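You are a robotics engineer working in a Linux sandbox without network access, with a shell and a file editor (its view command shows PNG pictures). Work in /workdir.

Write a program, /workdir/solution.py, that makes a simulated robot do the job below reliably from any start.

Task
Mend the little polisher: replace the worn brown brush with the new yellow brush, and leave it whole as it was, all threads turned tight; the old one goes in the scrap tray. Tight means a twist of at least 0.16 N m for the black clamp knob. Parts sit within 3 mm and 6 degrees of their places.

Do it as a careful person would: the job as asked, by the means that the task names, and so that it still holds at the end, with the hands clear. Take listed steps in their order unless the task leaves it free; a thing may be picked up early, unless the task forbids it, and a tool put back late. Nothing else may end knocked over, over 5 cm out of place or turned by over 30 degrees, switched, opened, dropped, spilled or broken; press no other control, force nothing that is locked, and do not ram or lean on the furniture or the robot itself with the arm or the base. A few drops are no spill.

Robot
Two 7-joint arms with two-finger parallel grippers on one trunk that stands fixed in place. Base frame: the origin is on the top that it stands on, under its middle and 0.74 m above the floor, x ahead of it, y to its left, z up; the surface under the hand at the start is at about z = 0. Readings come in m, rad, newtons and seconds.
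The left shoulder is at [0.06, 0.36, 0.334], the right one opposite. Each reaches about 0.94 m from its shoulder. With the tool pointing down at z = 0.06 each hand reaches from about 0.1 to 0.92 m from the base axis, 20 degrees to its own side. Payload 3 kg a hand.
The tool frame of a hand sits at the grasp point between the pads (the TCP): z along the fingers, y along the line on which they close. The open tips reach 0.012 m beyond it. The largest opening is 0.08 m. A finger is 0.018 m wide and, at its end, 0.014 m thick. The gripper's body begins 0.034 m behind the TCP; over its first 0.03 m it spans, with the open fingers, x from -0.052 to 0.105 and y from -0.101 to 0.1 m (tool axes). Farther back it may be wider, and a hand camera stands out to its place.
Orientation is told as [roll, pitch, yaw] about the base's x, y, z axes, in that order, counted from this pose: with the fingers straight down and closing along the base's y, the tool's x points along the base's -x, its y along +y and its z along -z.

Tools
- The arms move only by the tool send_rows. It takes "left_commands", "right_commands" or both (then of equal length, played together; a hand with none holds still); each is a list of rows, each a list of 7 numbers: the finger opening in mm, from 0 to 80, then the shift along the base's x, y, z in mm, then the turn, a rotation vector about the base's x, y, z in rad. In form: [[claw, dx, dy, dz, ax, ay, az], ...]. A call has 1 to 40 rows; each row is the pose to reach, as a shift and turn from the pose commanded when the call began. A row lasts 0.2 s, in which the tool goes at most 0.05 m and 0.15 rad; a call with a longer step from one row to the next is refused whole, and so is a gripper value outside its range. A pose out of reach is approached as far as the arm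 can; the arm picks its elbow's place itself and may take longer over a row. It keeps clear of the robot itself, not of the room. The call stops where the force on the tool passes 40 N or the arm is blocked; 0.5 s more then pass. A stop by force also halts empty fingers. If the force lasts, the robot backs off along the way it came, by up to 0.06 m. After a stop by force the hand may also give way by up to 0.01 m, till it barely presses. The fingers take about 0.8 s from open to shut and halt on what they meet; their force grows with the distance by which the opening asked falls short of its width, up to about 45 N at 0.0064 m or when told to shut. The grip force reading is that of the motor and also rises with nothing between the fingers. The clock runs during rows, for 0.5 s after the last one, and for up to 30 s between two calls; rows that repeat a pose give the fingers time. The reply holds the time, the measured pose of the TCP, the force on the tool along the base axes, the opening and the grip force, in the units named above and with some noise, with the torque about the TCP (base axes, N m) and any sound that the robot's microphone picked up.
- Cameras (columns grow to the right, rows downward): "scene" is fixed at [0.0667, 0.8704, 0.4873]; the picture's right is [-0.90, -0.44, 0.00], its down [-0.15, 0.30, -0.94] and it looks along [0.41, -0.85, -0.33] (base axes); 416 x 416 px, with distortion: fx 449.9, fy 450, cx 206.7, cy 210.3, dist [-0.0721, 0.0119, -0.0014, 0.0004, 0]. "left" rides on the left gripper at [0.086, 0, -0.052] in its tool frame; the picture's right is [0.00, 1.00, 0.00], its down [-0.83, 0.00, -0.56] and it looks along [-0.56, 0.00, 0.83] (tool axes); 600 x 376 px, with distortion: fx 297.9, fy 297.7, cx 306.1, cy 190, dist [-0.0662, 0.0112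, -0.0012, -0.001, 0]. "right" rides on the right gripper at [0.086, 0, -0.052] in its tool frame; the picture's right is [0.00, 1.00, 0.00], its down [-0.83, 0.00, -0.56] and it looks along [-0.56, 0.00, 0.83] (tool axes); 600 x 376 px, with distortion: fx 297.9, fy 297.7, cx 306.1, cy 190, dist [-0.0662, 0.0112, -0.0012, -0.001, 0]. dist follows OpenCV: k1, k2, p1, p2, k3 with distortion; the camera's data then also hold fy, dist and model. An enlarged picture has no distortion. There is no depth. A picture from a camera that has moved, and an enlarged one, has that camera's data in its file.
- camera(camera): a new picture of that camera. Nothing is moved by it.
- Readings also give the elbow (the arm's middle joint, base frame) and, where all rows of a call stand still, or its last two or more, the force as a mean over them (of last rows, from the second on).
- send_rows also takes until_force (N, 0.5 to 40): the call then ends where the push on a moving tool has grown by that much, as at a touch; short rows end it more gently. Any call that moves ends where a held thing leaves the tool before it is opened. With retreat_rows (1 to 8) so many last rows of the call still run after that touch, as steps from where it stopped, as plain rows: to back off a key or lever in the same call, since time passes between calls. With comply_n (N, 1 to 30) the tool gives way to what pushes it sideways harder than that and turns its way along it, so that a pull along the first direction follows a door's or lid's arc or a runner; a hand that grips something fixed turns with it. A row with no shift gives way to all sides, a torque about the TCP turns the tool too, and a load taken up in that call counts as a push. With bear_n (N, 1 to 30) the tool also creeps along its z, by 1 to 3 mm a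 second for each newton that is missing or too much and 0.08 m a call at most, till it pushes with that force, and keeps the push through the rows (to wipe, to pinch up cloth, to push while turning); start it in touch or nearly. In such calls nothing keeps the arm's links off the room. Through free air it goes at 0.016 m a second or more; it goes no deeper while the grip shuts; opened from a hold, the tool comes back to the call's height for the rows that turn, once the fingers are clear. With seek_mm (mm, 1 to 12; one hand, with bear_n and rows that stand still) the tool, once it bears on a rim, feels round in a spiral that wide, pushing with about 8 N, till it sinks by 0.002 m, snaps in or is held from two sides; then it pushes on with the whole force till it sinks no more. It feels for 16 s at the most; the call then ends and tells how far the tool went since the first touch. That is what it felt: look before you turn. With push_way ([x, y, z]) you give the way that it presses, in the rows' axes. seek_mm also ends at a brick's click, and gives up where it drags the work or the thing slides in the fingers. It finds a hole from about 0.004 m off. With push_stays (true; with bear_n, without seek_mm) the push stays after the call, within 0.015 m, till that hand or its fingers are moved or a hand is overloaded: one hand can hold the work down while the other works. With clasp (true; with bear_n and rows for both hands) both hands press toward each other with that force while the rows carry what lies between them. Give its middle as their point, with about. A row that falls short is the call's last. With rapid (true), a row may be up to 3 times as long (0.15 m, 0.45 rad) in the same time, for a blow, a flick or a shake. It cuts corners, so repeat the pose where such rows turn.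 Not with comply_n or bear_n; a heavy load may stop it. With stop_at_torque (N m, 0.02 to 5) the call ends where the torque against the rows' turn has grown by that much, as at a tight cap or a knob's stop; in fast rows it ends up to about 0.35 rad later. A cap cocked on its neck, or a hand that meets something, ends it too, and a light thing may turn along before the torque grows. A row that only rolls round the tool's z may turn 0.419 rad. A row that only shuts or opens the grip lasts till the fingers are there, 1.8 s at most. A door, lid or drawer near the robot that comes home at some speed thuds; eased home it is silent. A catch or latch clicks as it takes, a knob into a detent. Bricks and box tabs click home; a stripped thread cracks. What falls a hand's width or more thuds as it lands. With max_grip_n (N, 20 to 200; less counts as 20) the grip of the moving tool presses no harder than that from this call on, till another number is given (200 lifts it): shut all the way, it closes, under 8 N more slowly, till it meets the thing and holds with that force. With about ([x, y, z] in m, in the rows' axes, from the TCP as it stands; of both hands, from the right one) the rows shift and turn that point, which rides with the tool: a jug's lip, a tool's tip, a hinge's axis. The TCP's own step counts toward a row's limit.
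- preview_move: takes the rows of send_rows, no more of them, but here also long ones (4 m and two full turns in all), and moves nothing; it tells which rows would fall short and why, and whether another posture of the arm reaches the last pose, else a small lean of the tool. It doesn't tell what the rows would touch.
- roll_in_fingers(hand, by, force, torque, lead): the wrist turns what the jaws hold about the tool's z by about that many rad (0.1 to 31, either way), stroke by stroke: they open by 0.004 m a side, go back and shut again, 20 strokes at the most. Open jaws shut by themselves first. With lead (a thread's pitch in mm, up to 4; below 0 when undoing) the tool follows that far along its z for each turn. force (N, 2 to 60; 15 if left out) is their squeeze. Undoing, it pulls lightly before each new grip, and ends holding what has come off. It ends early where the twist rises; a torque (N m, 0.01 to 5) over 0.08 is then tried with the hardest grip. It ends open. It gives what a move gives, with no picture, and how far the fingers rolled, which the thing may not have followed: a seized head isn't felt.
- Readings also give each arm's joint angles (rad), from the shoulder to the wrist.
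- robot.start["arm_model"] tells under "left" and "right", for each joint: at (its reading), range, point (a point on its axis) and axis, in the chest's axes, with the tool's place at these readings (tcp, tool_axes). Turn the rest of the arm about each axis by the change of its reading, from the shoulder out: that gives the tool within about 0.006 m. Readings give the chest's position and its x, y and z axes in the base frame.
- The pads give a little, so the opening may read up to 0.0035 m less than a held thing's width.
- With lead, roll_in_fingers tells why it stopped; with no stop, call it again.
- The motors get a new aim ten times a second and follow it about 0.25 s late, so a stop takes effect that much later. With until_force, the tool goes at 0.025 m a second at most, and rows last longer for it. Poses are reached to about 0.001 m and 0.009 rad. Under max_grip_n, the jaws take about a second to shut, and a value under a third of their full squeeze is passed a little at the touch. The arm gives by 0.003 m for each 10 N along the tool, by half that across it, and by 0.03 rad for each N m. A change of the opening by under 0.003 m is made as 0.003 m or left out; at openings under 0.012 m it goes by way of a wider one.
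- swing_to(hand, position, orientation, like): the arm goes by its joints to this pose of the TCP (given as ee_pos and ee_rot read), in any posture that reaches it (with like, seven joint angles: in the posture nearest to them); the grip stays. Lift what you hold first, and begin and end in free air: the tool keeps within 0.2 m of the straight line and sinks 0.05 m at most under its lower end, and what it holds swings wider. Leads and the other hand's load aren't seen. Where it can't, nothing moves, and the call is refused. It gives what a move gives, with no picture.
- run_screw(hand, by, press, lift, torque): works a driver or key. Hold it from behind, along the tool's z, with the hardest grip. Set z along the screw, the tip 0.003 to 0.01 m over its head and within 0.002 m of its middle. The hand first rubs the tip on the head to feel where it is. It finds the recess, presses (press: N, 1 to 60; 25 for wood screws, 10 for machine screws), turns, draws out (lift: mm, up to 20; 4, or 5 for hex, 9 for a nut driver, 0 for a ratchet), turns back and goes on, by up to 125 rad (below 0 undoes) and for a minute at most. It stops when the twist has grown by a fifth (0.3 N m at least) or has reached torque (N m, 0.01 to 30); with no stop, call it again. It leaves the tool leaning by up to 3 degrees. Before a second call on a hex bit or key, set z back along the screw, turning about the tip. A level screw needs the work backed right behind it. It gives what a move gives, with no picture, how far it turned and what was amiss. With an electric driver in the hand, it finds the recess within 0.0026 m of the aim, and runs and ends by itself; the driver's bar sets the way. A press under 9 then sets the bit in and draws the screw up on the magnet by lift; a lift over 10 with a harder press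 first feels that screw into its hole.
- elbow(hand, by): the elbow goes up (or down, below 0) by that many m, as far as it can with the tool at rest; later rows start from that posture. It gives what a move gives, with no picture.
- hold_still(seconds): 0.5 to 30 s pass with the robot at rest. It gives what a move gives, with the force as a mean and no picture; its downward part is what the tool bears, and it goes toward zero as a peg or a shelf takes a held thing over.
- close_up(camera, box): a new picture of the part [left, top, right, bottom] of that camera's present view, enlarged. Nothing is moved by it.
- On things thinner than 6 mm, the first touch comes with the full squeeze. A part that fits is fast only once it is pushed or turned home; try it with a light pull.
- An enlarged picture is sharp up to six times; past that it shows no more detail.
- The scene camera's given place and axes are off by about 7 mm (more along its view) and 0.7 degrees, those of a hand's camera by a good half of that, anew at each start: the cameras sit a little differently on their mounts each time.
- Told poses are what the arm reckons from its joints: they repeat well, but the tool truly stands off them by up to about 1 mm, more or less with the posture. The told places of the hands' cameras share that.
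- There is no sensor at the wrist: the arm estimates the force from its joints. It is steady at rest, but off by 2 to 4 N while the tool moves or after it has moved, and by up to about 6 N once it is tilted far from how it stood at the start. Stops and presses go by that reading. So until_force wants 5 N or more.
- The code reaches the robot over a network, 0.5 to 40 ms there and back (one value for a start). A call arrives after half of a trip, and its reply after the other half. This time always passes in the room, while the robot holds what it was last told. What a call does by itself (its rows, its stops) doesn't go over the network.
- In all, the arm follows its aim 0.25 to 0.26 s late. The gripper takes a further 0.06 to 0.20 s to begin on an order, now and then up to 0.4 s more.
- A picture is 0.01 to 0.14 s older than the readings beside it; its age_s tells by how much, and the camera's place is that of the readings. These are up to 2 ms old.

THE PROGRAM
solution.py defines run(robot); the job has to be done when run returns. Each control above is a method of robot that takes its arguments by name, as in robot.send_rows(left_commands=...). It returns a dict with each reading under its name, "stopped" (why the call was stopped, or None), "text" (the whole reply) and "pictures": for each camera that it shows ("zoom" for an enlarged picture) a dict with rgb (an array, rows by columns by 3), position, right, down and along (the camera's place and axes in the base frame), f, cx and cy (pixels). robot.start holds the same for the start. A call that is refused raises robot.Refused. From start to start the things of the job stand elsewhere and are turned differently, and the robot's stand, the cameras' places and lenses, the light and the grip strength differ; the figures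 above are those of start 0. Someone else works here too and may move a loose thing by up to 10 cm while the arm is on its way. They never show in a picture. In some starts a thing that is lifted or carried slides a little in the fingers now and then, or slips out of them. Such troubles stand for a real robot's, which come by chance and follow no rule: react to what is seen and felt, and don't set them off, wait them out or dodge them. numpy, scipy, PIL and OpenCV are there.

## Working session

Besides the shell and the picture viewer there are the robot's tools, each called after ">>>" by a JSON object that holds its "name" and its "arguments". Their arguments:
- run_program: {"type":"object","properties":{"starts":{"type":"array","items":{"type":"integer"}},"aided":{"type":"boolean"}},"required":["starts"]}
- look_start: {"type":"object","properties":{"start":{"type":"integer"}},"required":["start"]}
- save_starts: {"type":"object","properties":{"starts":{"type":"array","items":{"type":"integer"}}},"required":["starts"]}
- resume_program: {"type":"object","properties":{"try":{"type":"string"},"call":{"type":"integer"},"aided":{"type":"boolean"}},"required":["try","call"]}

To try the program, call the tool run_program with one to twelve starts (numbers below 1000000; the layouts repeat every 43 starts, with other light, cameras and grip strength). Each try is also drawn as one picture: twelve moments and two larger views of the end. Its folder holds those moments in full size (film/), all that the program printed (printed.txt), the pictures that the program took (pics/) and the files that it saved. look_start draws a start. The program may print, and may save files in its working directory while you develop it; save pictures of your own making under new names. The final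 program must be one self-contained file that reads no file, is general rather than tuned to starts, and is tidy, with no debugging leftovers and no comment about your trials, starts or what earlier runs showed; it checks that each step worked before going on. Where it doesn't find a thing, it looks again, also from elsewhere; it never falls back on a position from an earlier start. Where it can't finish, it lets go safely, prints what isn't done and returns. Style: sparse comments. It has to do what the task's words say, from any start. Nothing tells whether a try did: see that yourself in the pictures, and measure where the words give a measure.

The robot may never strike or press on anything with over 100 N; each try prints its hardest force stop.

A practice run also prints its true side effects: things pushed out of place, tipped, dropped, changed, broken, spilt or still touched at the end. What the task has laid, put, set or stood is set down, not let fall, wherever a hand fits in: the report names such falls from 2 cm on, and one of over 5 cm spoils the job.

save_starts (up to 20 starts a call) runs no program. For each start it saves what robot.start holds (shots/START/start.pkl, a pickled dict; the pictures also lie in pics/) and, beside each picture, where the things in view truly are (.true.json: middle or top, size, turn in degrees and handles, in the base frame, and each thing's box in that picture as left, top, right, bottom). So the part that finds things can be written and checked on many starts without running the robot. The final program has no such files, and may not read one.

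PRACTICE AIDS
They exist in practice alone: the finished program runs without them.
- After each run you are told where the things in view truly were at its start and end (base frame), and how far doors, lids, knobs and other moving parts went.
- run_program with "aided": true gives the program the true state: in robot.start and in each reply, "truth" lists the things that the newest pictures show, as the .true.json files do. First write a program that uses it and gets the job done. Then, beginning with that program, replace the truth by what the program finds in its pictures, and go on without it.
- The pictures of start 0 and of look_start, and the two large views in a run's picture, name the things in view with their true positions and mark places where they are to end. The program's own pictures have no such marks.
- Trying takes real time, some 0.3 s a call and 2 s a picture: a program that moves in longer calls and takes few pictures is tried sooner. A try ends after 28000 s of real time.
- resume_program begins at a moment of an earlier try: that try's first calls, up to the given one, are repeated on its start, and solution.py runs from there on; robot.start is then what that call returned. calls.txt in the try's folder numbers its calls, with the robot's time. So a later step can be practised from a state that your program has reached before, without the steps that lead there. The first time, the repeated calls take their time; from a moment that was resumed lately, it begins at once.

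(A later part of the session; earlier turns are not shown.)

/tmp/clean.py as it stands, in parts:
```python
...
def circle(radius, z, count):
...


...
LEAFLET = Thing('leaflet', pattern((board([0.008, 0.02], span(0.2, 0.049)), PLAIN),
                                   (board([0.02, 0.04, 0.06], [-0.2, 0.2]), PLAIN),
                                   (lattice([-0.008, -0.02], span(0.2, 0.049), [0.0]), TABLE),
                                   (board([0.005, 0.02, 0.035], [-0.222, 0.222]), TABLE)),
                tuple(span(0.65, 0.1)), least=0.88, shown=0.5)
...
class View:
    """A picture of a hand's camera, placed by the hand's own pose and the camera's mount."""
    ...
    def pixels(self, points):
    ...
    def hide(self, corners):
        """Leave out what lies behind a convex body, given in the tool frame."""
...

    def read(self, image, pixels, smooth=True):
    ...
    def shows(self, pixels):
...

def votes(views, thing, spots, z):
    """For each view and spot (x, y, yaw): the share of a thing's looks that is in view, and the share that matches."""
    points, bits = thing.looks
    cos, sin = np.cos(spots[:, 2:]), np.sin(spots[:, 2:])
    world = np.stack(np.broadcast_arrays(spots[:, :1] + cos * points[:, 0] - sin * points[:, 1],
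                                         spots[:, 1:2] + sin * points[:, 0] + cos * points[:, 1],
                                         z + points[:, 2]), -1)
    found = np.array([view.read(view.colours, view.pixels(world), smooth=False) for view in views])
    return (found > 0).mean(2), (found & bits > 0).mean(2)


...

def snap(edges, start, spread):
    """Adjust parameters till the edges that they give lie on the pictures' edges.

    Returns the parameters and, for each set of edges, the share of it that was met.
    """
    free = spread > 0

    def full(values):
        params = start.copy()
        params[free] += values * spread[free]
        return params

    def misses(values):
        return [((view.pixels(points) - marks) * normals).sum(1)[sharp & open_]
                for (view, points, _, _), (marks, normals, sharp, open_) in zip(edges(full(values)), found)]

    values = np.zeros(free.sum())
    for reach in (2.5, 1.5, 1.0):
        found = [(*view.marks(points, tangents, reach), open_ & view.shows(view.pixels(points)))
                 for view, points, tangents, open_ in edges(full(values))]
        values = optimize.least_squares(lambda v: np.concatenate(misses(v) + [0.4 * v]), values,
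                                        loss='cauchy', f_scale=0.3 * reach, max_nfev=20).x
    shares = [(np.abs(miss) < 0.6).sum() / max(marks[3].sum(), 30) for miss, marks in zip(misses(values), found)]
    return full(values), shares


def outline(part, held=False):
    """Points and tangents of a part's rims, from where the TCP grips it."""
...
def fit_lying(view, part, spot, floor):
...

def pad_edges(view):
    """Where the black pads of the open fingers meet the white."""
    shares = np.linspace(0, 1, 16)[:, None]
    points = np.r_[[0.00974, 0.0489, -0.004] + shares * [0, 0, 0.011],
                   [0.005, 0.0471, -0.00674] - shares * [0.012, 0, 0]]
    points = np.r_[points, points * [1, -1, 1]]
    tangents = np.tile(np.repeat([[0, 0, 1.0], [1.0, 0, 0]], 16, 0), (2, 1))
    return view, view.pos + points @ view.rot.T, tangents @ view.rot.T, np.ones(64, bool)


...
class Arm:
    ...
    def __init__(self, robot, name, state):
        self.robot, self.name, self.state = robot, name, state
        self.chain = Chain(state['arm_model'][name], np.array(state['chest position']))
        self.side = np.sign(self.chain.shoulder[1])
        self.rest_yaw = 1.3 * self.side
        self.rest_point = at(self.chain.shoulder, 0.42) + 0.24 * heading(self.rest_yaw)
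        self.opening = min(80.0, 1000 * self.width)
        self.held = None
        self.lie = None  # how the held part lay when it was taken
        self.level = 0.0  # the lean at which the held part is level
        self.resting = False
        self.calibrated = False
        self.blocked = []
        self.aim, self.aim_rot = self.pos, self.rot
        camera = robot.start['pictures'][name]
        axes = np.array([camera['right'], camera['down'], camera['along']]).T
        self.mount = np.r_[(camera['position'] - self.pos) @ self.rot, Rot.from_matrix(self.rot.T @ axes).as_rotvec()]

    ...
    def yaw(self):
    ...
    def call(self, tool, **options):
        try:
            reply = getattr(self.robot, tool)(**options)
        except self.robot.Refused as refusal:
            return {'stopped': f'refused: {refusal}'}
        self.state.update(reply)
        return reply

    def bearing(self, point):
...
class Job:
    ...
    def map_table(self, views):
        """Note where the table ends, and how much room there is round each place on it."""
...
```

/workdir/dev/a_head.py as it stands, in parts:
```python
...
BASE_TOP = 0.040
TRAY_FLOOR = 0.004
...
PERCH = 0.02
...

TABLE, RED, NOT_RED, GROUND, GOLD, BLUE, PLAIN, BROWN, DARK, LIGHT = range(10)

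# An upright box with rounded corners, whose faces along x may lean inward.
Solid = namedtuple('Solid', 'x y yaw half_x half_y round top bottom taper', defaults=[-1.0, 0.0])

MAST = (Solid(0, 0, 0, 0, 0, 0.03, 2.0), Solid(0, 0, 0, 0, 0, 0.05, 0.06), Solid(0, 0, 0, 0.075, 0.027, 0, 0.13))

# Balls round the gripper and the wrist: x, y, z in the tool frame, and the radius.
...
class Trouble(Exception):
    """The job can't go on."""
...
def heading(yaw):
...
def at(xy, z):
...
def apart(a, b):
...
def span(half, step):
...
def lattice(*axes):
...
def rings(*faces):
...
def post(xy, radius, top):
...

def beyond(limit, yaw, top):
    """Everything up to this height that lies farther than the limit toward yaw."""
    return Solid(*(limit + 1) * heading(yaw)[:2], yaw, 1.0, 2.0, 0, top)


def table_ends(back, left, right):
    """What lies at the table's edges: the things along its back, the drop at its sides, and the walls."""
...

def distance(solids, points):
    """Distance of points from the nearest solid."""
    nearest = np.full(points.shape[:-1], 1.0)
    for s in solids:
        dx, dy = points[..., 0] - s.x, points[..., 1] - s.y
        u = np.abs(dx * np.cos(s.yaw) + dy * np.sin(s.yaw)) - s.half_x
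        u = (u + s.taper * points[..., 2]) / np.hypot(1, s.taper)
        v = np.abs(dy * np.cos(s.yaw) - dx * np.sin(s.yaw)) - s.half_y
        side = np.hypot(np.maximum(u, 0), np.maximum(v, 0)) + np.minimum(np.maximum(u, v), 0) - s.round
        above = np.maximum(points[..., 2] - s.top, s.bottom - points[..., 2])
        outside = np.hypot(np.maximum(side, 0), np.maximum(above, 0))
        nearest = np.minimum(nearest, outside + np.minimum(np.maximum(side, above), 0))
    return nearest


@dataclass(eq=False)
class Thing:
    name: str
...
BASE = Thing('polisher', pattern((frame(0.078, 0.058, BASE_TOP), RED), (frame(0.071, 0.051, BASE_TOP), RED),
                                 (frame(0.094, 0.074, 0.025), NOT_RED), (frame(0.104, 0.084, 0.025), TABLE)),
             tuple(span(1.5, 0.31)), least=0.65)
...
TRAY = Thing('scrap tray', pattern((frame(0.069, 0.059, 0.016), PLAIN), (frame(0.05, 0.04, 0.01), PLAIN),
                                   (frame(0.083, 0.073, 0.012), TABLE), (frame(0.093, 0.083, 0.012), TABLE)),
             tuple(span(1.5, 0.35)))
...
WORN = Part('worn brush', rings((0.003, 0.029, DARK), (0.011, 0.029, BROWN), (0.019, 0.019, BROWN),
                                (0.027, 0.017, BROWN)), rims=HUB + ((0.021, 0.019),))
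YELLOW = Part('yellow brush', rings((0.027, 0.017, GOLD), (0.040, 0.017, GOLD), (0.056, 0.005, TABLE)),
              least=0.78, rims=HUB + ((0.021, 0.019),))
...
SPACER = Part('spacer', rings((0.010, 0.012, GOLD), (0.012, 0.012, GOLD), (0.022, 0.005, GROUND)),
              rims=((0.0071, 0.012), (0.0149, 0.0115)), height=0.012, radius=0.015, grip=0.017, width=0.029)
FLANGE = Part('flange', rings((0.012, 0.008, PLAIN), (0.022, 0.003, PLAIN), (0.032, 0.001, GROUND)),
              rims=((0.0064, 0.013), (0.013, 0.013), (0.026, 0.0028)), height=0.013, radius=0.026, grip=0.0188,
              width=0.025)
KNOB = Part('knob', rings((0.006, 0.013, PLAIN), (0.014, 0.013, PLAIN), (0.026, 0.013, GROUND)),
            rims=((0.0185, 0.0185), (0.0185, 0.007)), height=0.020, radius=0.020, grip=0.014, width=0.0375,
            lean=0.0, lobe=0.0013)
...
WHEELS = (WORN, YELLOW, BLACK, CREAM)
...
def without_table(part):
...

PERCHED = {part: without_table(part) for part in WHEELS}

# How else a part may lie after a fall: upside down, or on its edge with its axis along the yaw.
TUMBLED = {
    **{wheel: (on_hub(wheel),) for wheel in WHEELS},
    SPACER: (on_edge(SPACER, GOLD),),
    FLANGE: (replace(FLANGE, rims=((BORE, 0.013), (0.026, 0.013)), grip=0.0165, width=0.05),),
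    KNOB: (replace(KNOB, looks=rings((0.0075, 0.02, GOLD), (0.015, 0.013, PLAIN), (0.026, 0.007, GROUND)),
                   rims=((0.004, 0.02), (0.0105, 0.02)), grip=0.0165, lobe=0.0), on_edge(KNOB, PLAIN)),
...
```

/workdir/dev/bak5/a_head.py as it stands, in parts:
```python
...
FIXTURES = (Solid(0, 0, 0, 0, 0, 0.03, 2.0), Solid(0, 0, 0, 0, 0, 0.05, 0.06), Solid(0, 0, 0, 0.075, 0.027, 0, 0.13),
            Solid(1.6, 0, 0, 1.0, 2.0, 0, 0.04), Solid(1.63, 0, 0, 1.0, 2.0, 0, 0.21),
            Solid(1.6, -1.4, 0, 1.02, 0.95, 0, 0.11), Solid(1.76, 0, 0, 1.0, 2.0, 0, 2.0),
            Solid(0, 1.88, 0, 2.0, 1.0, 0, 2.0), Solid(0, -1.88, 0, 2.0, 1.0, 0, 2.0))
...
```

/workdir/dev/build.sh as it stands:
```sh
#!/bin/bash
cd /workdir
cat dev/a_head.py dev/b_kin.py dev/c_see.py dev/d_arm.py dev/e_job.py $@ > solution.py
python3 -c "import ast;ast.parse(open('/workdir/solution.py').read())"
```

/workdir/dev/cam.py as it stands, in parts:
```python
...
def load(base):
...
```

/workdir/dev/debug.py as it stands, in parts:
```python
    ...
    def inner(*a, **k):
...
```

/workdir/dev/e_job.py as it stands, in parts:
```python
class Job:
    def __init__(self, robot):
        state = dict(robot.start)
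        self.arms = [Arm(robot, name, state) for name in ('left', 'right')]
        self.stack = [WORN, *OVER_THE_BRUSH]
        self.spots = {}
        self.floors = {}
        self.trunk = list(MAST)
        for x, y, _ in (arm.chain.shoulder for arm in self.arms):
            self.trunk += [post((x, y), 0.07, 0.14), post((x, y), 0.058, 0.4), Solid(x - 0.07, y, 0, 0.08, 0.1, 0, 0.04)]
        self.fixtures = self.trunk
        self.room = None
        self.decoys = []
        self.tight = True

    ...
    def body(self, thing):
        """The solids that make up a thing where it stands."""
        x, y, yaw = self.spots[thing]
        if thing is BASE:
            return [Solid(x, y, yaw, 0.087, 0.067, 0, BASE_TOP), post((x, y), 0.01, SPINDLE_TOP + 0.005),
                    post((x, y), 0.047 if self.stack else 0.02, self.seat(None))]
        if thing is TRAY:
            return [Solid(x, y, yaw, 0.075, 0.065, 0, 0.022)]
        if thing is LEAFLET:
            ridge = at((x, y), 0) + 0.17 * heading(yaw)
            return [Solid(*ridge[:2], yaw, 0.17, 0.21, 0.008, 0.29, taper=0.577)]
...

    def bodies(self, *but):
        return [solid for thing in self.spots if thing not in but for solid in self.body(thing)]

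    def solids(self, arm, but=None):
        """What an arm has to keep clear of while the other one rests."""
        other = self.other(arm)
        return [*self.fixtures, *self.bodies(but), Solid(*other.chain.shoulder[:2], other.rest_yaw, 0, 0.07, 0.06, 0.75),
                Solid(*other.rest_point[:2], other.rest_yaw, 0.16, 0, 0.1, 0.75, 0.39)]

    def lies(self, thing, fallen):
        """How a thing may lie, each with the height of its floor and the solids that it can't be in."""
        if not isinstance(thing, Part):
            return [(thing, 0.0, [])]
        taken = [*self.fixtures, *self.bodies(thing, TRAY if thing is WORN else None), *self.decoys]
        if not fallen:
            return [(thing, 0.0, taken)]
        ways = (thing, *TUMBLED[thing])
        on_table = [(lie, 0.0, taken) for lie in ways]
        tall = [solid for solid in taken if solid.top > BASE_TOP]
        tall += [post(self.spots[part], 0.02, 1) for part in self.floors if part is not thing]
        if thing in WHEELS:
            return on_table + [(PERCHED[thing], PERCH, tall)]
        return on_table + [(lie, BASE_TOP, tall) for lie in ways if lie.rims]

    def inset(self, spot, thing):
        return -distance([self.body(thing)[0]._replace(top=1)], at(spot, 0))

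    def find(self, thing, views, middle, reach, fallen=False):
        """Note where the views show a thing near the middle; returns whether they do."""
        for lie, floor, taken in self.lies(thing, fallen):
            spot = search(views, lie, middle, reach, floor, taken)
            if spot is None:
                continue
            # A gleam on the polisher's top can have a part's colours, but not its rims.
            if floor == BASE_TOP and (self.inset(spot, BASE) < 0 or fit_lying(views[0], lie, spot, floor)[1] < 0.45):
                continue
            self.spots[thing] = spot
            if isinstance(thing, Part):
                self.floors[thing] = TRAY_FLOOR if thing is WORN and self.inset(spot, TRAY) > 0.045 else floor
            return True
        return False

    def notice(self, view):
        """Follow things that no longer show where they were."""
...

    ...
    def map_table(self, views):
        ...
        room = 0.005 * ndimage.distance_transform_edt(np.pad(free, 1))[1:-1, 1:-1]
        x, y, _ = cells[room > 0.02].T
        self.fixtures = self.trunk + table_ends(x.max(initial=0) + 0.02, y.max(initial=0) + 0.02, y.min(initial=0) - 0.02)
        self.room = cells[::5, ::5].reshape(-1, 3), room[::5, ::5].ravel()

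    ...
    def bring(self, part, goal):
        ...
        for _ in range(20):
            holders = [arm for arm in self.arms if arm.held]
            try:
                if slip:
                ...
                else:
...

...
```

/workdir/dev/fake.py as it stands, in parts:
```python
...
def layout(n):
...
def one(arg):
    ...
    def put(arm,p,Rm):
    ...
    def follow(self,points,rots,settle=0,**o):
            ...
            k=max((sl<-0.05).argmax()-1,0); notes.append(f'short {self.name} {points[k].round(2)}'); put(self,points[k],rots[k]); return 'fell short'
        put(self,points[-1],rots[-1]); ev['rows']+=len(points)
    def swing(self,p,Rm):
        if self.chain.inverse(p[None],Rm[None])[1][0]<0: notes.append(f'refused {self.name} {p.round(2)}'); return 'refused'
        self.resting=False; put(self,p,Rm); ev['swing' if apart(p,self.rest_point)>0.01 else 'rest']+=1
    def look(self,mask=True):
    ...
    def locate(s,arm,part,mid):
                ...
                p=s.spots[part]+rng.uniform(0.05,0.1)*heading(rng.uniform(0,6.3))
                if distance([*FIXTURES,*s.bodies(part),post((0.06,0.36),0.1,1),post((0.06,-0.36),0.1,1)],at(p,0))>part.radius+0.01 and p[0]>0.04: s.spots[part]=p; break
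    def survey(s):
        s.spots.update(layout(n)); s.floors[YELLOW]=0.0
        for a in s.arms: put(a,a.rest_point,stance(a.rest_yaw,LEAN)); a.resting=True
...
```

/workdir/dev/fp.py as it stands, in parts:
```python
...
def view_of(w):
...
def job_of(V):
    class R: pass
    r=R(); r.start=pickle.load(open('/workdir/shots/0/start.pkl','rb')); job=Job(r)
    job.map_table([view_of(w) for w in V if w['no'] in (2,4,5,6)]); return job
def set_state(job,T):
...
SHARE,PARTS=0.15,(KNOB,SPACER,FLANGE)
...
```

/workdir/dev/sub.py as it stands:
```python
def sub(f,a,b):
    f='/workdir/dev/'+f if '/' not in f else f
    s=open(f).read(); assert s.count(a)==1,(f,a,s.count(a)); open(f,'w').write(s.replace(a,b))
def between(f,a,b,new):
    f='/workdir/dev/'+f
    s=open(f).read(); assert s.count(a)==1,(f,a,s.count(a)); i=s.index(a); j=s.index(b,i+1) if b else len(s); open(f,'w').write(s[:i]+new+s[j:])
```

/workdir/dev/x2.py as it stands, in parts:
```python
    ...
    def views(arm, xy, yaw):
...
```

View /tmp/m.png

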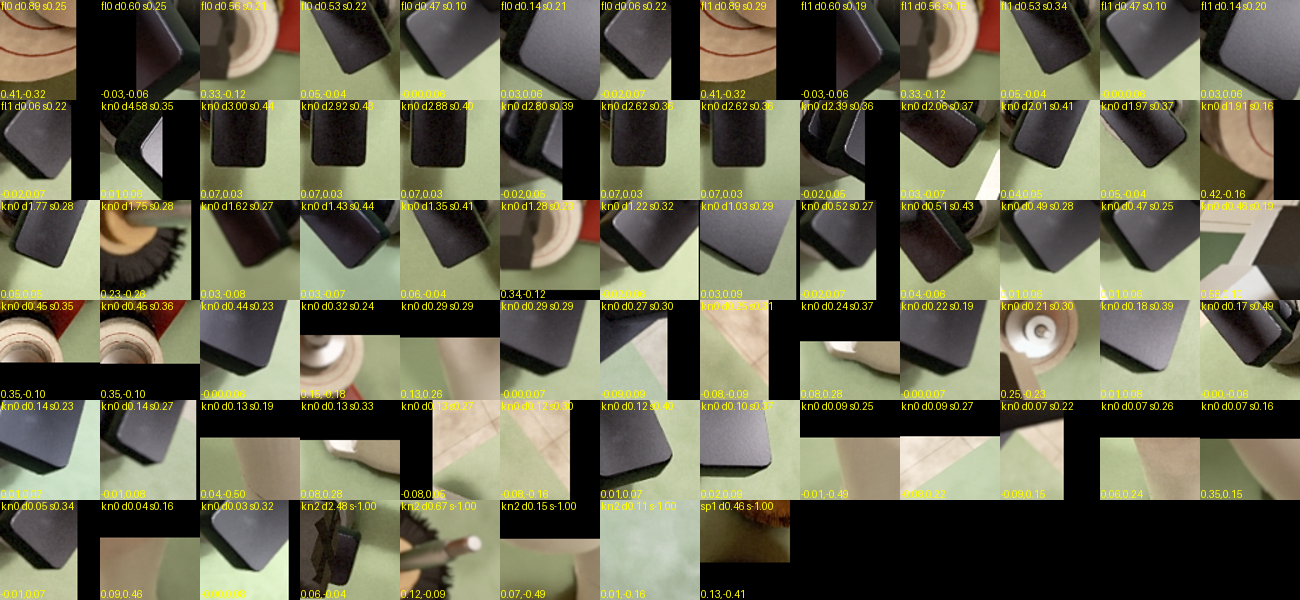

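```bash
cd /workdir; python3 - <<'E'
exec(open('dev/sub.py').read())
between('a_head.py', "def beyond(limit, yaw, top):", "def distance(solids, points):", '''def beyond(limit, yaw, top):
    """Everything up to this height that lies farther than the limit toward yaw."""
    return Solid(*(limit + 1) * heading(yaw)[:2], yaw, 1.0, 2.0, 0, top)


''')
sub('a_head.py', "MAST = (Solid(0, 0, 0, 0, 0, 0.03, 2.0), Solid(0, 0, 0, 0, 0, 0.05, 0.06), Solid(0, 0, 0, 0.075, 0.027, 0, 0.13))",
    "MAST = (Solid(0, 0, 0, 0, 0, 0.03, 2.0), Solid(0, 0, 0, 0, 0, 0.05, 0.06), Solid(0, 0, 0, 0.075, 0.027, 0, 0.13))\nSIDE_WALL = 0.88")
sub('a_head.py', '''@dataclass(eq=False)
class Thing:''', '''def inset(outline, points):
    """How far points lie within a solid, as seen from above."""
    return -distance([outline._replace(top=1.0)], points * [1, 1, 0])


@dataclass(eq=False)
class Thing:''')
between('a_head.py', "PERCHED = {part", "# How else a part may lie", '''def on_grey(lie, colour):
    points, bits = lie.looks
    bits = np.select([bits & BARE > 0, bits == 1 << PLAIN], [1 << LIGHT, 1 << colour], bits)
    return replace(lie, looks=(points, bits.astype(np.uint16)), least=0.72)


''')
open('dev/a_head.py','w').write(open('dev/a_head.py').read().rstrip('\n')+'\n') if 0 else None
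s=open('dev/a_head.py').read().rstrip('\n')
s+='''
PERCHED = {wheel: without_table(wheel) for wheel in WHEELS}
# The steel flange shows against the tray only by its bore.
IN_TRAY = {**{lie: on_grey(lie, DARK) for part in (SPACER, KNOB) for lie in (part, *TUMBLED[part])},
           **{lie: replace(lie, looks=rings((0.003, 0.013, DARK), (0.01, 0.013, LIGHT)), least=0.72)
              for lie in (FLANGE, *TUMBLED[FLANGE])}}


'''
open('dev/a_head.py','w').write(s)
sub('a_head.py', "TABLE, RED, NOT_RED, GROUND, GOLD, BLUE, PLAIN, BROWN, DARK, LIGHT = range(10)\n",
    "TABLE, RED, NOT_RED, GROUND, GOLD, BLUE, PLAIN, BROWN, DARK, LIGHT = range(10)\nBARE = 1 << TABLE | 1 << GROUND\n")

between('c_see.py', "def votes(views", "def snap(", '''def placed(thing, spots, z):
    """The points of a thing's looks at each spot (x, y, yaw)."""
    x, y, up = thing.looks[0].T
    cos, sin = np.cos(spots[:, 2:]), np.sin(spots[:, 2:])
    return np.stack(np.broadcast_arrays(spots[:, :1] + cos * x - sin * y, spots[:, 1:2] + sin * x + cos * y, z + up), -1)


def votes(views, thing, spots, z):
    """For each view and spot: the share of a thing's looks that is in view, and the share that matches."""
    points = placed(thing, spots, z)
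    found = np.array([view.read(view.colours, view.pixels(points), smooth=False) for view in views])
    return (found > 0).mean(2), (found & thing.looks[1] > 0).mean(2)


def search(views, thing, middle, reach, z=0.0, taken=(), ground=None):
    """The spot on the ground and within reach of the middle where a thing's looks fit best; None if nowhere."""
    if z == TRAY_FLOOR:
        thing = IN_TRAY.get(thing, thing)
    step = min(0.015, 0.2 * np.abs(thing.looks[0][:, :2]).max())
    turn = np.ptp(thing.yaws[:2])
    spots = lattice(middle[0] + span(reach[0], step), middle[1] + span(reach[1], step), thing.yaws)
    for _ in range(3):
        spots = spots[inset(ground, spots) > 0.005] if ground else spots
        spots = spots[distance(taken, spots * [1, 1, 0]) > 0.005]
        if not len(spots):
            return None
        seen, right = np.concatenate([votes(views, thing, chunk, z)
                                      for chunk in np.array_split(spots, len(spots) // 5000 + 1)], 2)
        score = np.linalg.norm(np.maximum(right - 0.5 * seen, 0) / np.sqrt(seen + 0.3), 4, axis=0)
        first = score.argmax()
        near = (np.abs(spots - spots[first]) <= [0.02, 0.02, 0.2]).all(1)
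        best = np.average(spots, 0, near * np.exp((score - score[first]) / 0.01))
        step, turn = step / 2.5, turn / 2.5
        spots = best + lattice(step * np.arange(-4, 5), step * np.arange(-4, 5), np.unique(turn * np.arange(-2, 3)))
    seen, right = seen[:, first], right[:, first]
    return best if score[first] > 0 and np.any((right >= thing.least * seen) & (seen >= thing.shown)) else None


''')
sub('c_see.py', '''def pad_edges(view):''', '''def distinct(view, lie, spot, floor):
    """Whether a match for a small part is more than a gleam, a shadow or the corner of something else."""
    if lie.rims:
        return fit_lying(view, lie, spot, floor)[1] > 0.48
    tones = np.log(view.read(view.rgb, view.pixels(placed(lie, spot[None], floor)))[0] + 4)
    around = lie.looks[1] & BARE > 0
    return np.linalg.norm(np.median(tones[around], 0) - np.median(tones[~around], 0)) > 0.8


def pad_edges(view):''')

sub('e_job.py', '''        self.trunk = list(MAST)
        for x, y, _ in (arm.chain.shoulder for arm in self.arms):
            self.trunk += [post((x, y), 0.07, 0.14), post((x, y), 0.058, 0.4), Solid(x - 0.07, y, 0, 0.08, 0.1, 0, 0.04)]
        self.fixtures = self.trunk
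        self.room = None
''', '''        self.table = None
        self.room = None
''')
sub('e_job.py', '''            return [Solid(x, y, yaw, 0.075, 0.065, 0, 0.022)]
''', '''            sides = zip(yaw + np.pi / 2 * np.arange(4), (0.073, 0.063) * 2, (0.065, 0.075) * 2)
            return [Solid(x, y, yaw, 0.075, 0.065, 0, 0.0),
                    *(Solid(*at((x, y), 0)[:2] + out * heading(way)[:2], way, 0.002, half, 0, 0.022)
                      for way, out, half in sides)]
''')
between('e_job.py', "    def bodies(self, *but):", "    def notice(", '''    def bodies(self, *but):
        """The solids that stand still: the walls, the wares along the back one, the robot's trunk and the things."""
        back = self.table.x + self.table.half_x
        solids = [beyond(SIDE_WALL, np.pi / 2, 2.0), beyond(SIDE_WALL, -np.pi / 2, 2.0), beyond(back + 0.01, 0, 2.0),
                  beyond(back - 0.115, 0, 0.21), beyond(back - 0.145, 0, 0.04), *MAST]
        for x, y, _ in (arm.chain.shoulder for arm in self.arms):
            solids += [post((x, y), 0.07, 0.14), post((x, y), 0.058, 0.4), Solid(x - 0.07, y, 0, 0.08, 0.1, 0, 0.04)]
        return solids + [solid for thing in self.spots if thing not in but for solid in self.body(thing)]

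    def solids(self, arm, but=None):
        """What an arm has to keep clear of while the other one rests."""
        other = self.other(arm)
        return [*self.bodies(but), Solid(*other.chain.shoulder[:2], other.rest_yaw, 0, 0.07, 0.06, 0.75),
                Solid(*other.rest_point[:2], other.rest_yaw, 0.16, 0, 0.1, 0.75, 0.39)]

    def lies(self, thing, fallen):
        """How a thing may lie, each with the height of its floor, the solids that it can't be in, and its ground."""
        if not isinstance(thing, Part):
            return [(thing, 0.0, [], None)]
        taken = [*self.bodies(thing, TRAY if thing is WORN else None), *self.decoys]
        ways = (thing, *TUMBLED[thing]) if fallen else (thing,)
        lies = [(lie, 0.0, taken, self.table) for lie in ways]
        tall = [solid for solid in taken if solid.top > BASE_TOP]
        tall += [post(self.spots[part], 0.02, 1) for part in self.floors if part is not thing]
        if fallen and thing in WHEELS:
            lies += [(PERCHED[thing], PERCH, tall, self.table)]
        elif fallen:
            lies += [(lie, BASE_TOP, tall, self.body(BASE)[0]) for lie in ways if lie.rims]
            lies += [(lie, TRAY_FLOOR, tall + self.decoys, self.body(TRAY)[0]) for lie in ways]
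        return lies

    def find(self, thing, views, middle, reach, fallen=False):
        """Note where the views show a thing near the middle; returns whether they do."""
        for lie, floor, taken, ground in self.lies(thing, fallen):
            for _ in range(3):
                spot = search(views, lie, middle, reach, floor, taken, ground)
                if spot is None:
                    break
                known = self.floors.get(thing) == floor and apart(spot, self.spots[thing]) < 0.01
                if thing in (SPACER, FLANGE, KNOB) and not (known or distinct(views[0], lie, spot, floor)):
                    taken = [*taken, post(spot, 0.02, 1)]
                    continue
                self.spots[thing] = spot
                if isinstance(thing, Part):
                    scrapped = thing is WORN and inset(self.body(TRAY)[0], spot) > 0.045
                    self.floors[thing] = TRAY_FLOOR if scrapped else floor
                return True
        return False

''')
sub('e_job.py', '''        x, y, _ = cells[room > 0.02].T
        self.fixtures = self.trunk + table_ends(x.max(initial=0) + 0.02, y.max(initial=0) + 0.02, y.min(initial=0) - 0.02)
''', '''        inner = cells[room > 0.02, :2]
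        low, high = inner.min(0, initial=0) - [0.1, 0.02], inner.max(0, initial=0) + 0.02
        self.table = Solid(*(high + low) / 2, 0.0, *(high - low) / 2, 0.0, 0.0)
''')
sub('fake.py', "distance([*FIXTURES,*s.bodies(part),", "distance([*s.bodies(part),")
sub('fake.py', "s.spots.update(layout(n)); s.floors[YELLOW]=0.0", "s.spots.update(layout(n)); s.floors[YELLOW]=0.0; back={14:.73,20:.73,26:.73,37:.685}.get(n%43,rng.uniform(.725,.755)); s.table=Solid((back-0.1)/2,0,0,(back+0.1)/2,0.8,0,0)")
sub('fake.py', "put(self,points[-1],rots[-1]); ev['rows']+=len(points)", """put(self,points[-1],rots[-1]); ev['rows']+=len(points)
        if self.held and self.held is not WORN:
            key='small' if self.held.radius<0.04 else 'wheel'; key+='1' if WORN in job.stack else '2'; hi=points[:,2]>0.06
            ev['carry_'+key]+=int(hi.sum()); ev['tray_'+key]+=int((hi&(inset(job.body(TRAY)[0],points)>-0.015)).sum())""")
E
dev/build.sh; cp solution.py /tmp/clean.py; awk 'length>120' solution.py; timeout 560 python3 dev/fake.py "[0]" 2>&1 | tail -8
```

```text
    return np.stack(np.broadcast_arrays(spots[:, :1] + cos * x - sin * y, spots[:, 1:2] + sin * x + cos * y, z + up), -1)
    exec(open('/tmp/clean.py').read())
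    ~~~~^^^^^^^^^^^^^^^^^^^^^^^^^^^^^^
  File "<string>", line 249, in <module>
  File "<string>", line 235, in on_grey
    np.copyto(result, choice, where=cond)
    ~~~~~~~~~^^^^^^^^^^^^^^^^^^^^^^^^^^^^
TypeError: Cannot cast array data from dtype('int64') to dtype('uint16') according to the rule 'same_kind'
```

```bash
cd /workdir; python3 - <<'E'
exec(open('dev/sub.py').read())
sub('a_head.py', '''    bits = np.select([bits & BARE > 0, bits == 1 << PLAIN], [1 << LIGHT, 1 << colour], bits)
    return replace(lie, looks=(points, bits.astype(np.uint16)), least=0.72)''',
'''    bits = np.where(bits & BARE, 1 << LIGHT, np.where(bits == 1 << PLAIN, 1 << DARK, bits))
    return replace(lie, looks=(points, bits), least=0.72)''')
sub('a_head.py', "def on_grey(lie, colour):", "def on_grey(lie):")
sub('a_head.py', "on_grey(lie, DARK)", "on_grey(lie)")
sub('c_see.py', "    return np.stack(np.broadcast_arrays(spots[:, :1] + cos * x - sin * y, spots[:, 1:2] + sin * x + cos * y, z + up), -1)",
 "    x, y = spots[:, :1] + cos * x - sin * y, spots[:, 1:2] + sin * x + cos * y\n    return np.stack(np.broadcast_arrays(x, y, z + up), -1)")
E
dev/build.sh; cp solution.py /tmp/clean.py; awk 'length>120' solution.py; timeout 560 python3 dev/fake.py "[0]" 2>&1 | tail -8
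```

```text
30 0 ok | relay spacer [0.3 0. ] lean 0.4 1
{'rows': 42310, 'rest': 105, 'carry_small1': 3124, 'tray_small1': 19, 'carry_wheel1': 2743, 'tray_wheel1': 38, 'carry_wheel2': 5671, 'tray_wheel2': 133, 'carry_small2': 4422, 'tray_small2': 32, 'ok': 43, 'swing': 45}
```

```bash
cd /workdir; cat > dev/picv.py <<'E'
import json,glob,os
def pic_view(f, widths=(0.055,)):
    j=json.load(open(f[:-4]+'.json')); j['rgb']=np.array(Image.open(f).convert('RGB'))
    axes=np.array([j['right'],j['down'],j['along']]).T
    cam=np.array([[0,1,0],[-0.829,0,-0.559],[-0.559,0,0.829]]).T
    rot=Rot.from_matrix(axes@cam.T).as_matrix(); pos=np.array(j['position'])-rot@[0.086,0,-0.052]
    v=View(j,pos,rot,np.r_[0.086,0,-0.052,Rot.from_matrix(cam).as_rotvec()])
    for pad in np.array(widths)/2:
      for side in (-1,1):
        v.hide(lattice([-0.013, 0.013], side * (pad + np.array([-0.003, 0.019])), [-0.008, 0.014]))
        v.hide(np.r_[lattice([-0.011, 0.011], side * (pad + np.array([0.006, 0.018])), [-0.006]), lattice([-0.013, 0.013], side * (pad + np.array([0.012, 0.04])), [-0.035])])
    return v
E
cat > /tmp/t.py <<'E'
import pickle,time
from PIL import Image
exec(open('/tmp/clean.py').read()); exec(open('dev/picv.py').read())
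class R: pass
for run,base,tray,leaf,yel,rng_ in (('067_start21537',(0.213,-0.215,-146),(0.16,0.035,-90),(0.486,-0.246,-89),(0.104,-0.509),(165,247)),('067_start21539',(0.316,0.022,-44),(0.26,0.235,-90),(0.553,-0.057,-91),(0.329,-0.221),(155,500))):
    r=R(); r.start=pickle.load(open('/workdir/shots/0/start.pkl','rb')); job=Job(r)
    fs=sorted(f for f in glob.glob(f'runs/{run}/pics/*.png') if 'scene' not in f); num=lambda f:int(os.path.basename(f)[:3])
    job.map_table([pic_view(f,(0.08,)) for f in fs if 10<num(f)<25]); print(job.table)
    a=np.radians(leaf[2])+np.pi/2
    for f in fs:
        if not rng_[0]<=num(f)<=rng_[1] or 190<num(f)<370 and '539' in run: continue
        job.spots={BASE:np.r_[base[:2],np.radians(base[2])],TRAY:np.r_[tray[:2],np.radians(tray[2])],LEAFLET:np.r_[(at(leaf,0)-0.0965*heading(a))[:2],a],YELLOW:at(yel,0)}; job.floors={YELLOW:0.0}
        if num(f)>370: job.spots[WORN]=np.array([0.256,0.236,0]); job.floors[WORN]=TRAY_FLOOR
        v=pic_view(f); t=time.process_time()
        ok=job.find(KNOB,[v],v.pos,(0.35,0.35),True)
        if ok or '537' in run: print(os.path.basename(f),ok,job.spots.get(KNOB),job.floors.get(KNOB),round(time.process_time()-t,1))
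E
python3 /tmp/t.py
```

```text
Solid(x=np.float64(0.29000000000000004), y=np.float64(-0.1849999999999995), yaw=0.0, half_x=np.float64(0.39), half_y=np.float64(0.6150000000000005), round=0.0, top=0.0, bottom=-1.0, taper=0.0)
170_left.png False None None 0.5
174_left.png True [0.20795602 0.01007194 1.13462509] 0.004 0.9
179_left.png True [ 0.10986782 -0.01532522  0.04705414] 0.004 0.7
192_left.png True [0.19938001 0.00753924 1.36122291] 0.004 1.4
194_left.png True [ 0.10725716 -0.01632985  0.24787143] 0.004 0.6
209_left.png True [0.18883719 0.00929209 0.35582847] 0.004 0.6
211_left.png True [ 0.10729743 -0.02066156  0.25289101] 0.004 0.5
227_left.png True [0.32682159 0.04592868 0.16811087] 0.0 0.5
231_left.png True [ 0.10955738 -0.01560821  0.05908831] 0.004 0.5
244_left.png True [ 0.17463316 -0.35677548 -0.18910073] 0.0 0.5
246_left.png True [ 0.10813926 -0.01995981  0.28769332] 0.004 0.4
Solid(x=np.float64(0.31000000000000005), y=np.float64(0.002500000000000724), yaw=0.0, half_x=np.float64(0.41000000000000003), half_y=np.float64(0.6325000000000006), round=0.0, top=0.0, bottom=-1.0, taper=0.0)
159_right.png True [ 0.20734768  0.18115099 -0.02520452] 0.004 0.6
168_right.png True [ 0.20521856  0.18138929 -0.27287829] 0.004 0.4
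171_right.png True [ 0.2028071   0.18787777 -0.27024828] 0.004 0.4
189_right.png True [ 0.20293649  0.18821876 -0.27456615] 0.004 0.9
375_left.png True [0.18106804 0.16626838 0.        ] 0.0 0.2
377_left.png True [0.4182462  0.16801151 0.        ] 0.0 0.1
379_left.png True [ 0.24148773  0.21399409 -0.77609516] 0.004 0.9
385_left.png True [ 0.28490742  0.23242261 -1.38116911] 0.004 0.7
388_left.png True [ 0.26388312  0.27118803 -1.47941655] 0.004 1.1
391_left.png True [ 0.28345577  0.24631851 -0.84944051] 0.004 0.6
393_left.png True [0.28258233 0.26682371 0.5923469 ] 0.004 0.6
396_left.png True [ 0.22166281  0.25491293 -1.38881114] 0.004 0.7
398_left.png True [ 0.24683603  0.20796704 -1.06813937] 0.004 0.8
400_left.png True [0.24238294 0.21268661 0.85435668] 0.004 0.5
404_left.png True [0.26340496 0.28433185 1.13819892] 0.004 0.5
406_left.png True [0.23760065 0.21670526 0.63556307] 0.004 0.6
411_left.png True [0.24116325 0.28749439 1.38969128] 0.004 0.3
419_left.png True [ 0.27309081  0.2636677  -0.84192718] 0.004 0.7
421_left.png True [0.24753542 0.28140529 0.        ] 0.004 0.4
423_left.png True [0.26084731 0.28964236 0.92941015] 0.004 0.2
439_left.png True [ 0.25929213  0.26602305 -0.12652179] 0.004 0.5
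441_left.png True [0.28296858 0.23066518 1.17855862] 0.004 1.2
445_left.png True [0.224605   0.22825554 0.62109207] 0.004 0.5
447_left.png True [0.26101666 0.28067638 1.5966214 ] 0.004 0.7
455_left.png True [ 0.2635919   0.2698852  -0.32409044] 0.004 0.7
457_left.png True [0.24125598 0.28256611 0.        ] 0.004 0.3
459_left.png True [0.24747856 0.28420815 1.66092841] 0.004 0.3
474_left.png True [0.25898235 0.27167277 0.        ] 0.004 0.3
476_left.png True [0.2812947  0.23058771 0.        ] 0.004 1.2
479_left.png True [0.22118136 0.23261178 0.64539235] 0.004 0.5
481_left.png True [0.23847243 0.21773504 0.79009563] 0.004 0.6
```

```bash
cd /workdir; python3 - <<'E'
exec(open('dev/sub.py').read())
sub('e_job.py', "lies += [(lie, TRAY_FLOOR, tall + self.decoys, self.body(TRAY)[0]) for lie in ways]",
 "lies += [(lie, TRAY_FLOOR, [*self.bodies(thing, TRAY), *self.decoys], self.body(TRAY)[0]) for lie in ways]")
E
dev/build.sh; cp solution.py /tmp/clean.py; cat > /tmp/t2.py <<'E'
import sys; sys.argv=['x']
exec(open('dev/fp.py').read().split("if __name__")[0]); exec(open('dev/picv.py').read())
def tray_probe(job,v,part,tag):
    out=[]
    for k,(lie,floor,taken,ground) in enumerate(job.lies(part,True)):
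        if floor!=TRAY_FLOOR: continue
        spot=search([v],lie,job.spots[TRAY],(0.08,0.08),floor,taken,ground)
        if spot is None: continue
        g=IN_TRAY[lie]; px=v.pixels(placed(g,spot[None],floor)); found=v.read(v.colours,px,False)[0]; ok=found&g.looks[1]>0; ring=g.looks[1]==1<<LIGHT
        u=v.pixels(at(spot,0.01)).astype(int)+40
        out.append(dict(tag=tag,part=part.name,rims=bool(lie.rims),inner=ok[~ring].mean(),ring=ok[ring].mean(),all=ok.mean(),inset=inset(ground,spot),distinct=distinct(v,lie,spot,floor),
             crop=np.pad(v.picture['rgb'],((40,40),(40,40),(0,0)))[u[1]-40:u[1]+40,u[0]-40:u[0]+40]))
    return out
def one2(f):
    V=pickle.load(open(f,'rb')); out=[]
    if len([w for w in V if w['no'] in (2,4,5,6) and w['n']<30])<4: return out
    job=job_of(V); rng=np.random.default_rng(1); n=0
    tray=[w['truth']['scrap tray'] for w in V if 'scrap tray' in w['truth']]
    if not tray: return out
    for w in V:
        if w['held'] or w['no']<5 or w['pos'][2]<0.2: continue
        set_state(job,{**w['truth'],'scrap tray':tray[0]})
        if BASE not in job.spots: continue
        v=view_of(w)
        if not v.shows(v.pixels(at(job.spots[TRAY],0)+circle(0.04,0,8))).all() or rng.random()>0.5: continue
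        for part in PARTS: out+=tray_probe(job,v,part,'neg')
        out.append(None)
    return out
if __name__=='__main__':
    class R: pass
    r=R(); r.start=pickle.load(open('/workdir/shots/0/start.pkl','rb')); job=Job(r); job.table=Solid(0.3,0,0,0.4,0.8,0,0); job.spots={BASE:np.array([0.213,-0.215,0.6]),TRAY:np.array([0.16,0.035,1.57])}
    P_=[]
    for n in (174,192,209,227): P_+=tray_probe(job,pic_view(f'runs/067_start21537/pics/{n}_left.png'),KNOB,f'pos{n}')
    with mp.Pool(2) as P: N=sum(P.map(one2,sorted(glob.glob('runs/0[346][013-6]_*/views.pkl')),1),[])
    print('views',N.count(None)); N=[x for x in N if x]
    pickle.dump(P_+N,open('/tmp/tr.pkl','wb'))
    for x in P_: print({k:(round(float(v),3) if not isinstance(v,str) else v) for k,v in x.items() if k!='crop'})
    G=collections.defaultdict(list)
    for x in N: G[x['part'],x['rims'],bool(x['distinct'])].append(x)
    for k in sorted(G): print(k,len(G[k]),*[f"{q} {np.percentile([x[q] for x in G[k]],[10,50,90,100]).round(3)}" for q in ('all','ring','inset')])
E
time timeout 570 python3 /tmp/t2.py
```

```text
views 246
{'tag': 'pos174', 'part': 'knob', 'rims': 1.0, 'inner': 0.719, 'ring': 0.5, 'all': 0.646, 'inset': 0.007, 'distinct': 0.0}
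{'tag': 'pos174', 'part': 'knob', 'rims': 0.0, 'inner': 1.0, 'ring': 0.65, 'all': 0.781, 'inset': 0.017, 'distinct': 1.0}
{'tag': 'pos192', 'part': 'knob', 'rims': 1.0, 'inner': 0.844, 'ring': 0.625, 'all': 0.771, 'inset': 0.015, 'distinct': 0.0}
{'tag': 'pos192', 'part': 'knob', 'rims': 0.0, 'inner': 0.917, 'ring': 0.9, 'all': 0.906, 'inset': 0.025, 'distinct': 1.0}
{'tag': 'pos209', 'part': 'knob', 'rims': 1.0, 'inner': 0.719, 'ring': 0.875, 'all': 0.771, 'inset': 0.033, 'distinct': 0.0}
{'tag': 'pos209', 'part': 'knob', 'rims': 0.0, 'inner': 0.917, 'ring': 0.9, 'all': 0.906, 'inset': 0.033, 'distinct': 1.0}
{'tag': 'pos227', 'part': 'knob', 'rims': 1.0, 'inner': 1.0, 'ring': 0.438, 'all': 0.812, 'inset': 0.014, 'distinct': 0.0}
{'tag': 'pos227', 'part': 'knob', 'rims': 0.0, 'inner': 0.5, 'ring': 0.95, 'all': 0.781, 'inset': 0.028, 'distinct': 1.0}
('flange', True, False) 489 all [0.781 0.844 0.906 0.969] ring [0.562 0.688 0.812 0.938] inset [0.007 0.009 0.012 0.032]
('flange', True, True) 3 all [0.712 0.812 0.838 0.844] ring [0.425 0.625 0.725 0.75 ] inset [0.006 0.007 0.007 0.007]
('knob', False, False) 16 all [0.656 0.719 0.75  0.781] ring [0.5 0.9 1.  1. ] inset [0.009 0.026 0.031 0.032]
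('knob', False, True) 90 all [0.656 0.719 0.75  0.812] ring [0.45 0.55 0.8  0.95] inset [0.009 0.012 0.024 0.032]
('knob', True, False) 141 all [0.604 0.729 0.792 0.854] ring [0.312 0.438 0.562 0.688] inset [0.009 0.014 0.019 0.029]
('knob', True, True) 1 all [0.625 0.625 0.625 0.625] ring [0.312 0.312 0.312 0.312] inset [0.007 0.007 0.007 0.007]
real	0m30.891s
user	0m53.156s
sys	0m3.925s
```

```bash
cd /workdir; python3 - <<'E'
exec(open('dev/sub.py').read())
sub('a_head.py', "    return replace(lie, looks=(points, bits), least=0.72)", "    return replace(lie, looks=(points, bits))")
sub('e_job.py', "return [Solid(x, y, yaw, 0.075, 0.065, 0, 0.0),", "return [Solid(x, y, yaw, 0.067, 0.057, 0, 0.0),")
sub('e_job.py', "inset(self.body(TRAY)[0], spot) > 0.045", "inset(self.body(TRAY)[0], spot) > 0.037")
sub('d_arm.py', "        self.blocked = []\n", "        self.blocked = []\n        self.knocks = 0\n")
sub('d_arm.py', "        self.state.update(reply)\n", "        self.state.update(reply)\n        self.knocks += 'passed its limit' in (reply.get('stopped') or '')\n")
sub('e_job.py', '''            holders = [arm for arm in self.arms if arm.held]
''', '''            if any(arm.knocks > 4 for arm in self.arms):
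                raise Trouble('a hand keeps meeting something unseen')
            holders = [arm for arm in self.arms if arm.held]
''')
E
dev/build.sh; cp solution.py /tmp/clean.py; python3 /tmp/t.py; dev/build.sh dev/debug.py
```

```text
Solid(x=np.float64(0.29000000000000004), y=np.float64(-0.1849999999999995), yaw=0.0, half_x=np.float64(0.39), half_y=np.float64(0.6150000000000005), round=0.0, top=0.0, bottom=-1.0, taper=0.0)
170_left.png False None None 0.6
174_left.png True [0.20789238 0.00996954 1.13643215] 0.004 0.8
179_left.png False None None 0.5
192_left.png True [0.19938001 0.00753924 1.36122291] 0.004 1.3
194_left.png True [ 0.10970703 -0.01533177  0.02941792] 0.004 0.4
209_left.png True [0.18883719 0.00929209 0.35582847] 0.004 0.4
211_left.png True [ 0.10902933 -0.01915426  0.34173309] 0.004 0.5
227_left.png True [0.32682159 0.04592868 0.16811087] 0.0 0.6
231_left.png False None None 0.4
244_left.png True [ 0.17463316 -0.35677548 -0.18910073] 0.0 0.5
246_left.png False None None 0.4
Solid(x=np.float64(0.31000000000000005), y=np.float64(0.002500000000000724), yaw=0.0, half_x=np.float64(0.41000000000000003), half_y=np.float64(0.6325000000000006), round=0.0, top=0.0, bottom=-1.0, taper=0.0)
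375_left.png True [0.18106804 0.16626838 0.        ] 0.0 0.3
377_left.png True [0.4182462  0.16801151 0.        ] 0.0 0.1
```

>>> {"name": "run_program", "arguments": {"starts": [21537,21539], "aided": true}}

```text
start 21537: the program ran to its end; ended at 838 s after 450 calls; force stops 0; side effects: none; picture: runs/069_start21537/film.png
truly, at the start (base frame, m): little polisher middle [0.213, -0.215, 0.085], turned -146.0 degrees; new yellow brush middle [0.104, -0.509, 0.015], turned 71.0 degrees; black shine brush middle [0.213, -0.215, 0.102], turned -146.0 degrees; cream buffing wheel middle [0.213, -0.215, 0.131], turned -146.0 degrees; steel flange middle [0.213, -0.215, 0.152], turned -146.0 degrees; black clamp knob middle [0.213, -0.215, 0.169], turned -146.0 degrees; worn brown brush middle [0.213, -0.215, 0.061], turned -146.0 degrees; scrap tray top [0.16, 0.035, 0.004], turned -90.0 degrees; polisher leaflet middle [0.486, -0.246, 0.133], turned -89.0 degrees; shoelace box middle [0.6, -0.68, 0.05], turned -97.0 degrees
truly, at the end (base frame, m): little polisher middle [0.213, -0.214, 0.085], turned -145.0 degrees; new yellow brush middle [0.213, -0.214, 0.061], turned -172.0 degrees; black shine brush middle [0.213, -0.214, 0.102], turned -164.0 degrees; cream buffing wheel middle [0.213, -0.214, 0.131], turned -3.0 degrees; steel flange middle [0.213, -0.214, 0.152], turned -159.0 degrees; black clamp knob middle [0.213, -0.214, 0.169], turned -145.0 degrees; worn brown brush middle [0.154, 0.034, 0.019], turned 131.0 degrees; scrap tray top [0.157, 0.037, 0.004], turned -90.0 degrees
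The polisher is mended.
calls 450 pics 57 time 838.0 cpu 15

start 21539: the program ran to its end; ended at 763 s after 419 calls; force stops 0; side effects: none; picture: runs/069_start21539/film.png
truly, at the start (base frame, m): little polisher middle [0.316, 0.022, 0.085], turned -44.0 degrees; new yellow brush middle [0.329, -0.221, 0.015], turned 66.0 degrees; black shine brush middle [0.316, 0.022, 0.102], turned -44.0 degrees; cream buffing wheel middle [0.316, 0.022, 0.131], turned -44.0 degrees; steel flange middle [0.316, 0.022, 0.152], turned -44.0 degrees; black clamp knob middle [0.316, 0.022, 0.169], turned -44.0 degrees; worn brown brush middle [0.316, 0.022, 0.061], turned -44.0 degrees; scrap tray top [0.26, 0.235, 0.004], turned -90.0 degrees; polisher leaflet middle [0.553, -0.057, 0.133], turned -91.0 degrees; waterproofing spray can middle [0.71, 0.53, 0.095], turned -90.0 degrees
truly, at the end (base frame, m): little polisher middle [0.316, 0.022, 0.085], turned -45.0 degrees; new yellow brush middle [0.316, 0.022, 0.061], turned -9.0 degrees; cream buffing wheel middle [0.316, 0.022, 0.131], turned -41.0 degrees; steel flange middle [0.317, 0.022, 0.152], turned -50.0 degrees; black clamp knob middle [0.316, 0.022, 0.169], turned -67.0 degrees; worn brown brush middle [0.255, 0.234, 0.019], turned -46.0 degrees; scrap tray top [0.26, 0.235, 0.004], turned -90.0 degrees
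The polisher is mended.
calls 419 pics 57 time 763.1 cpu 15
```

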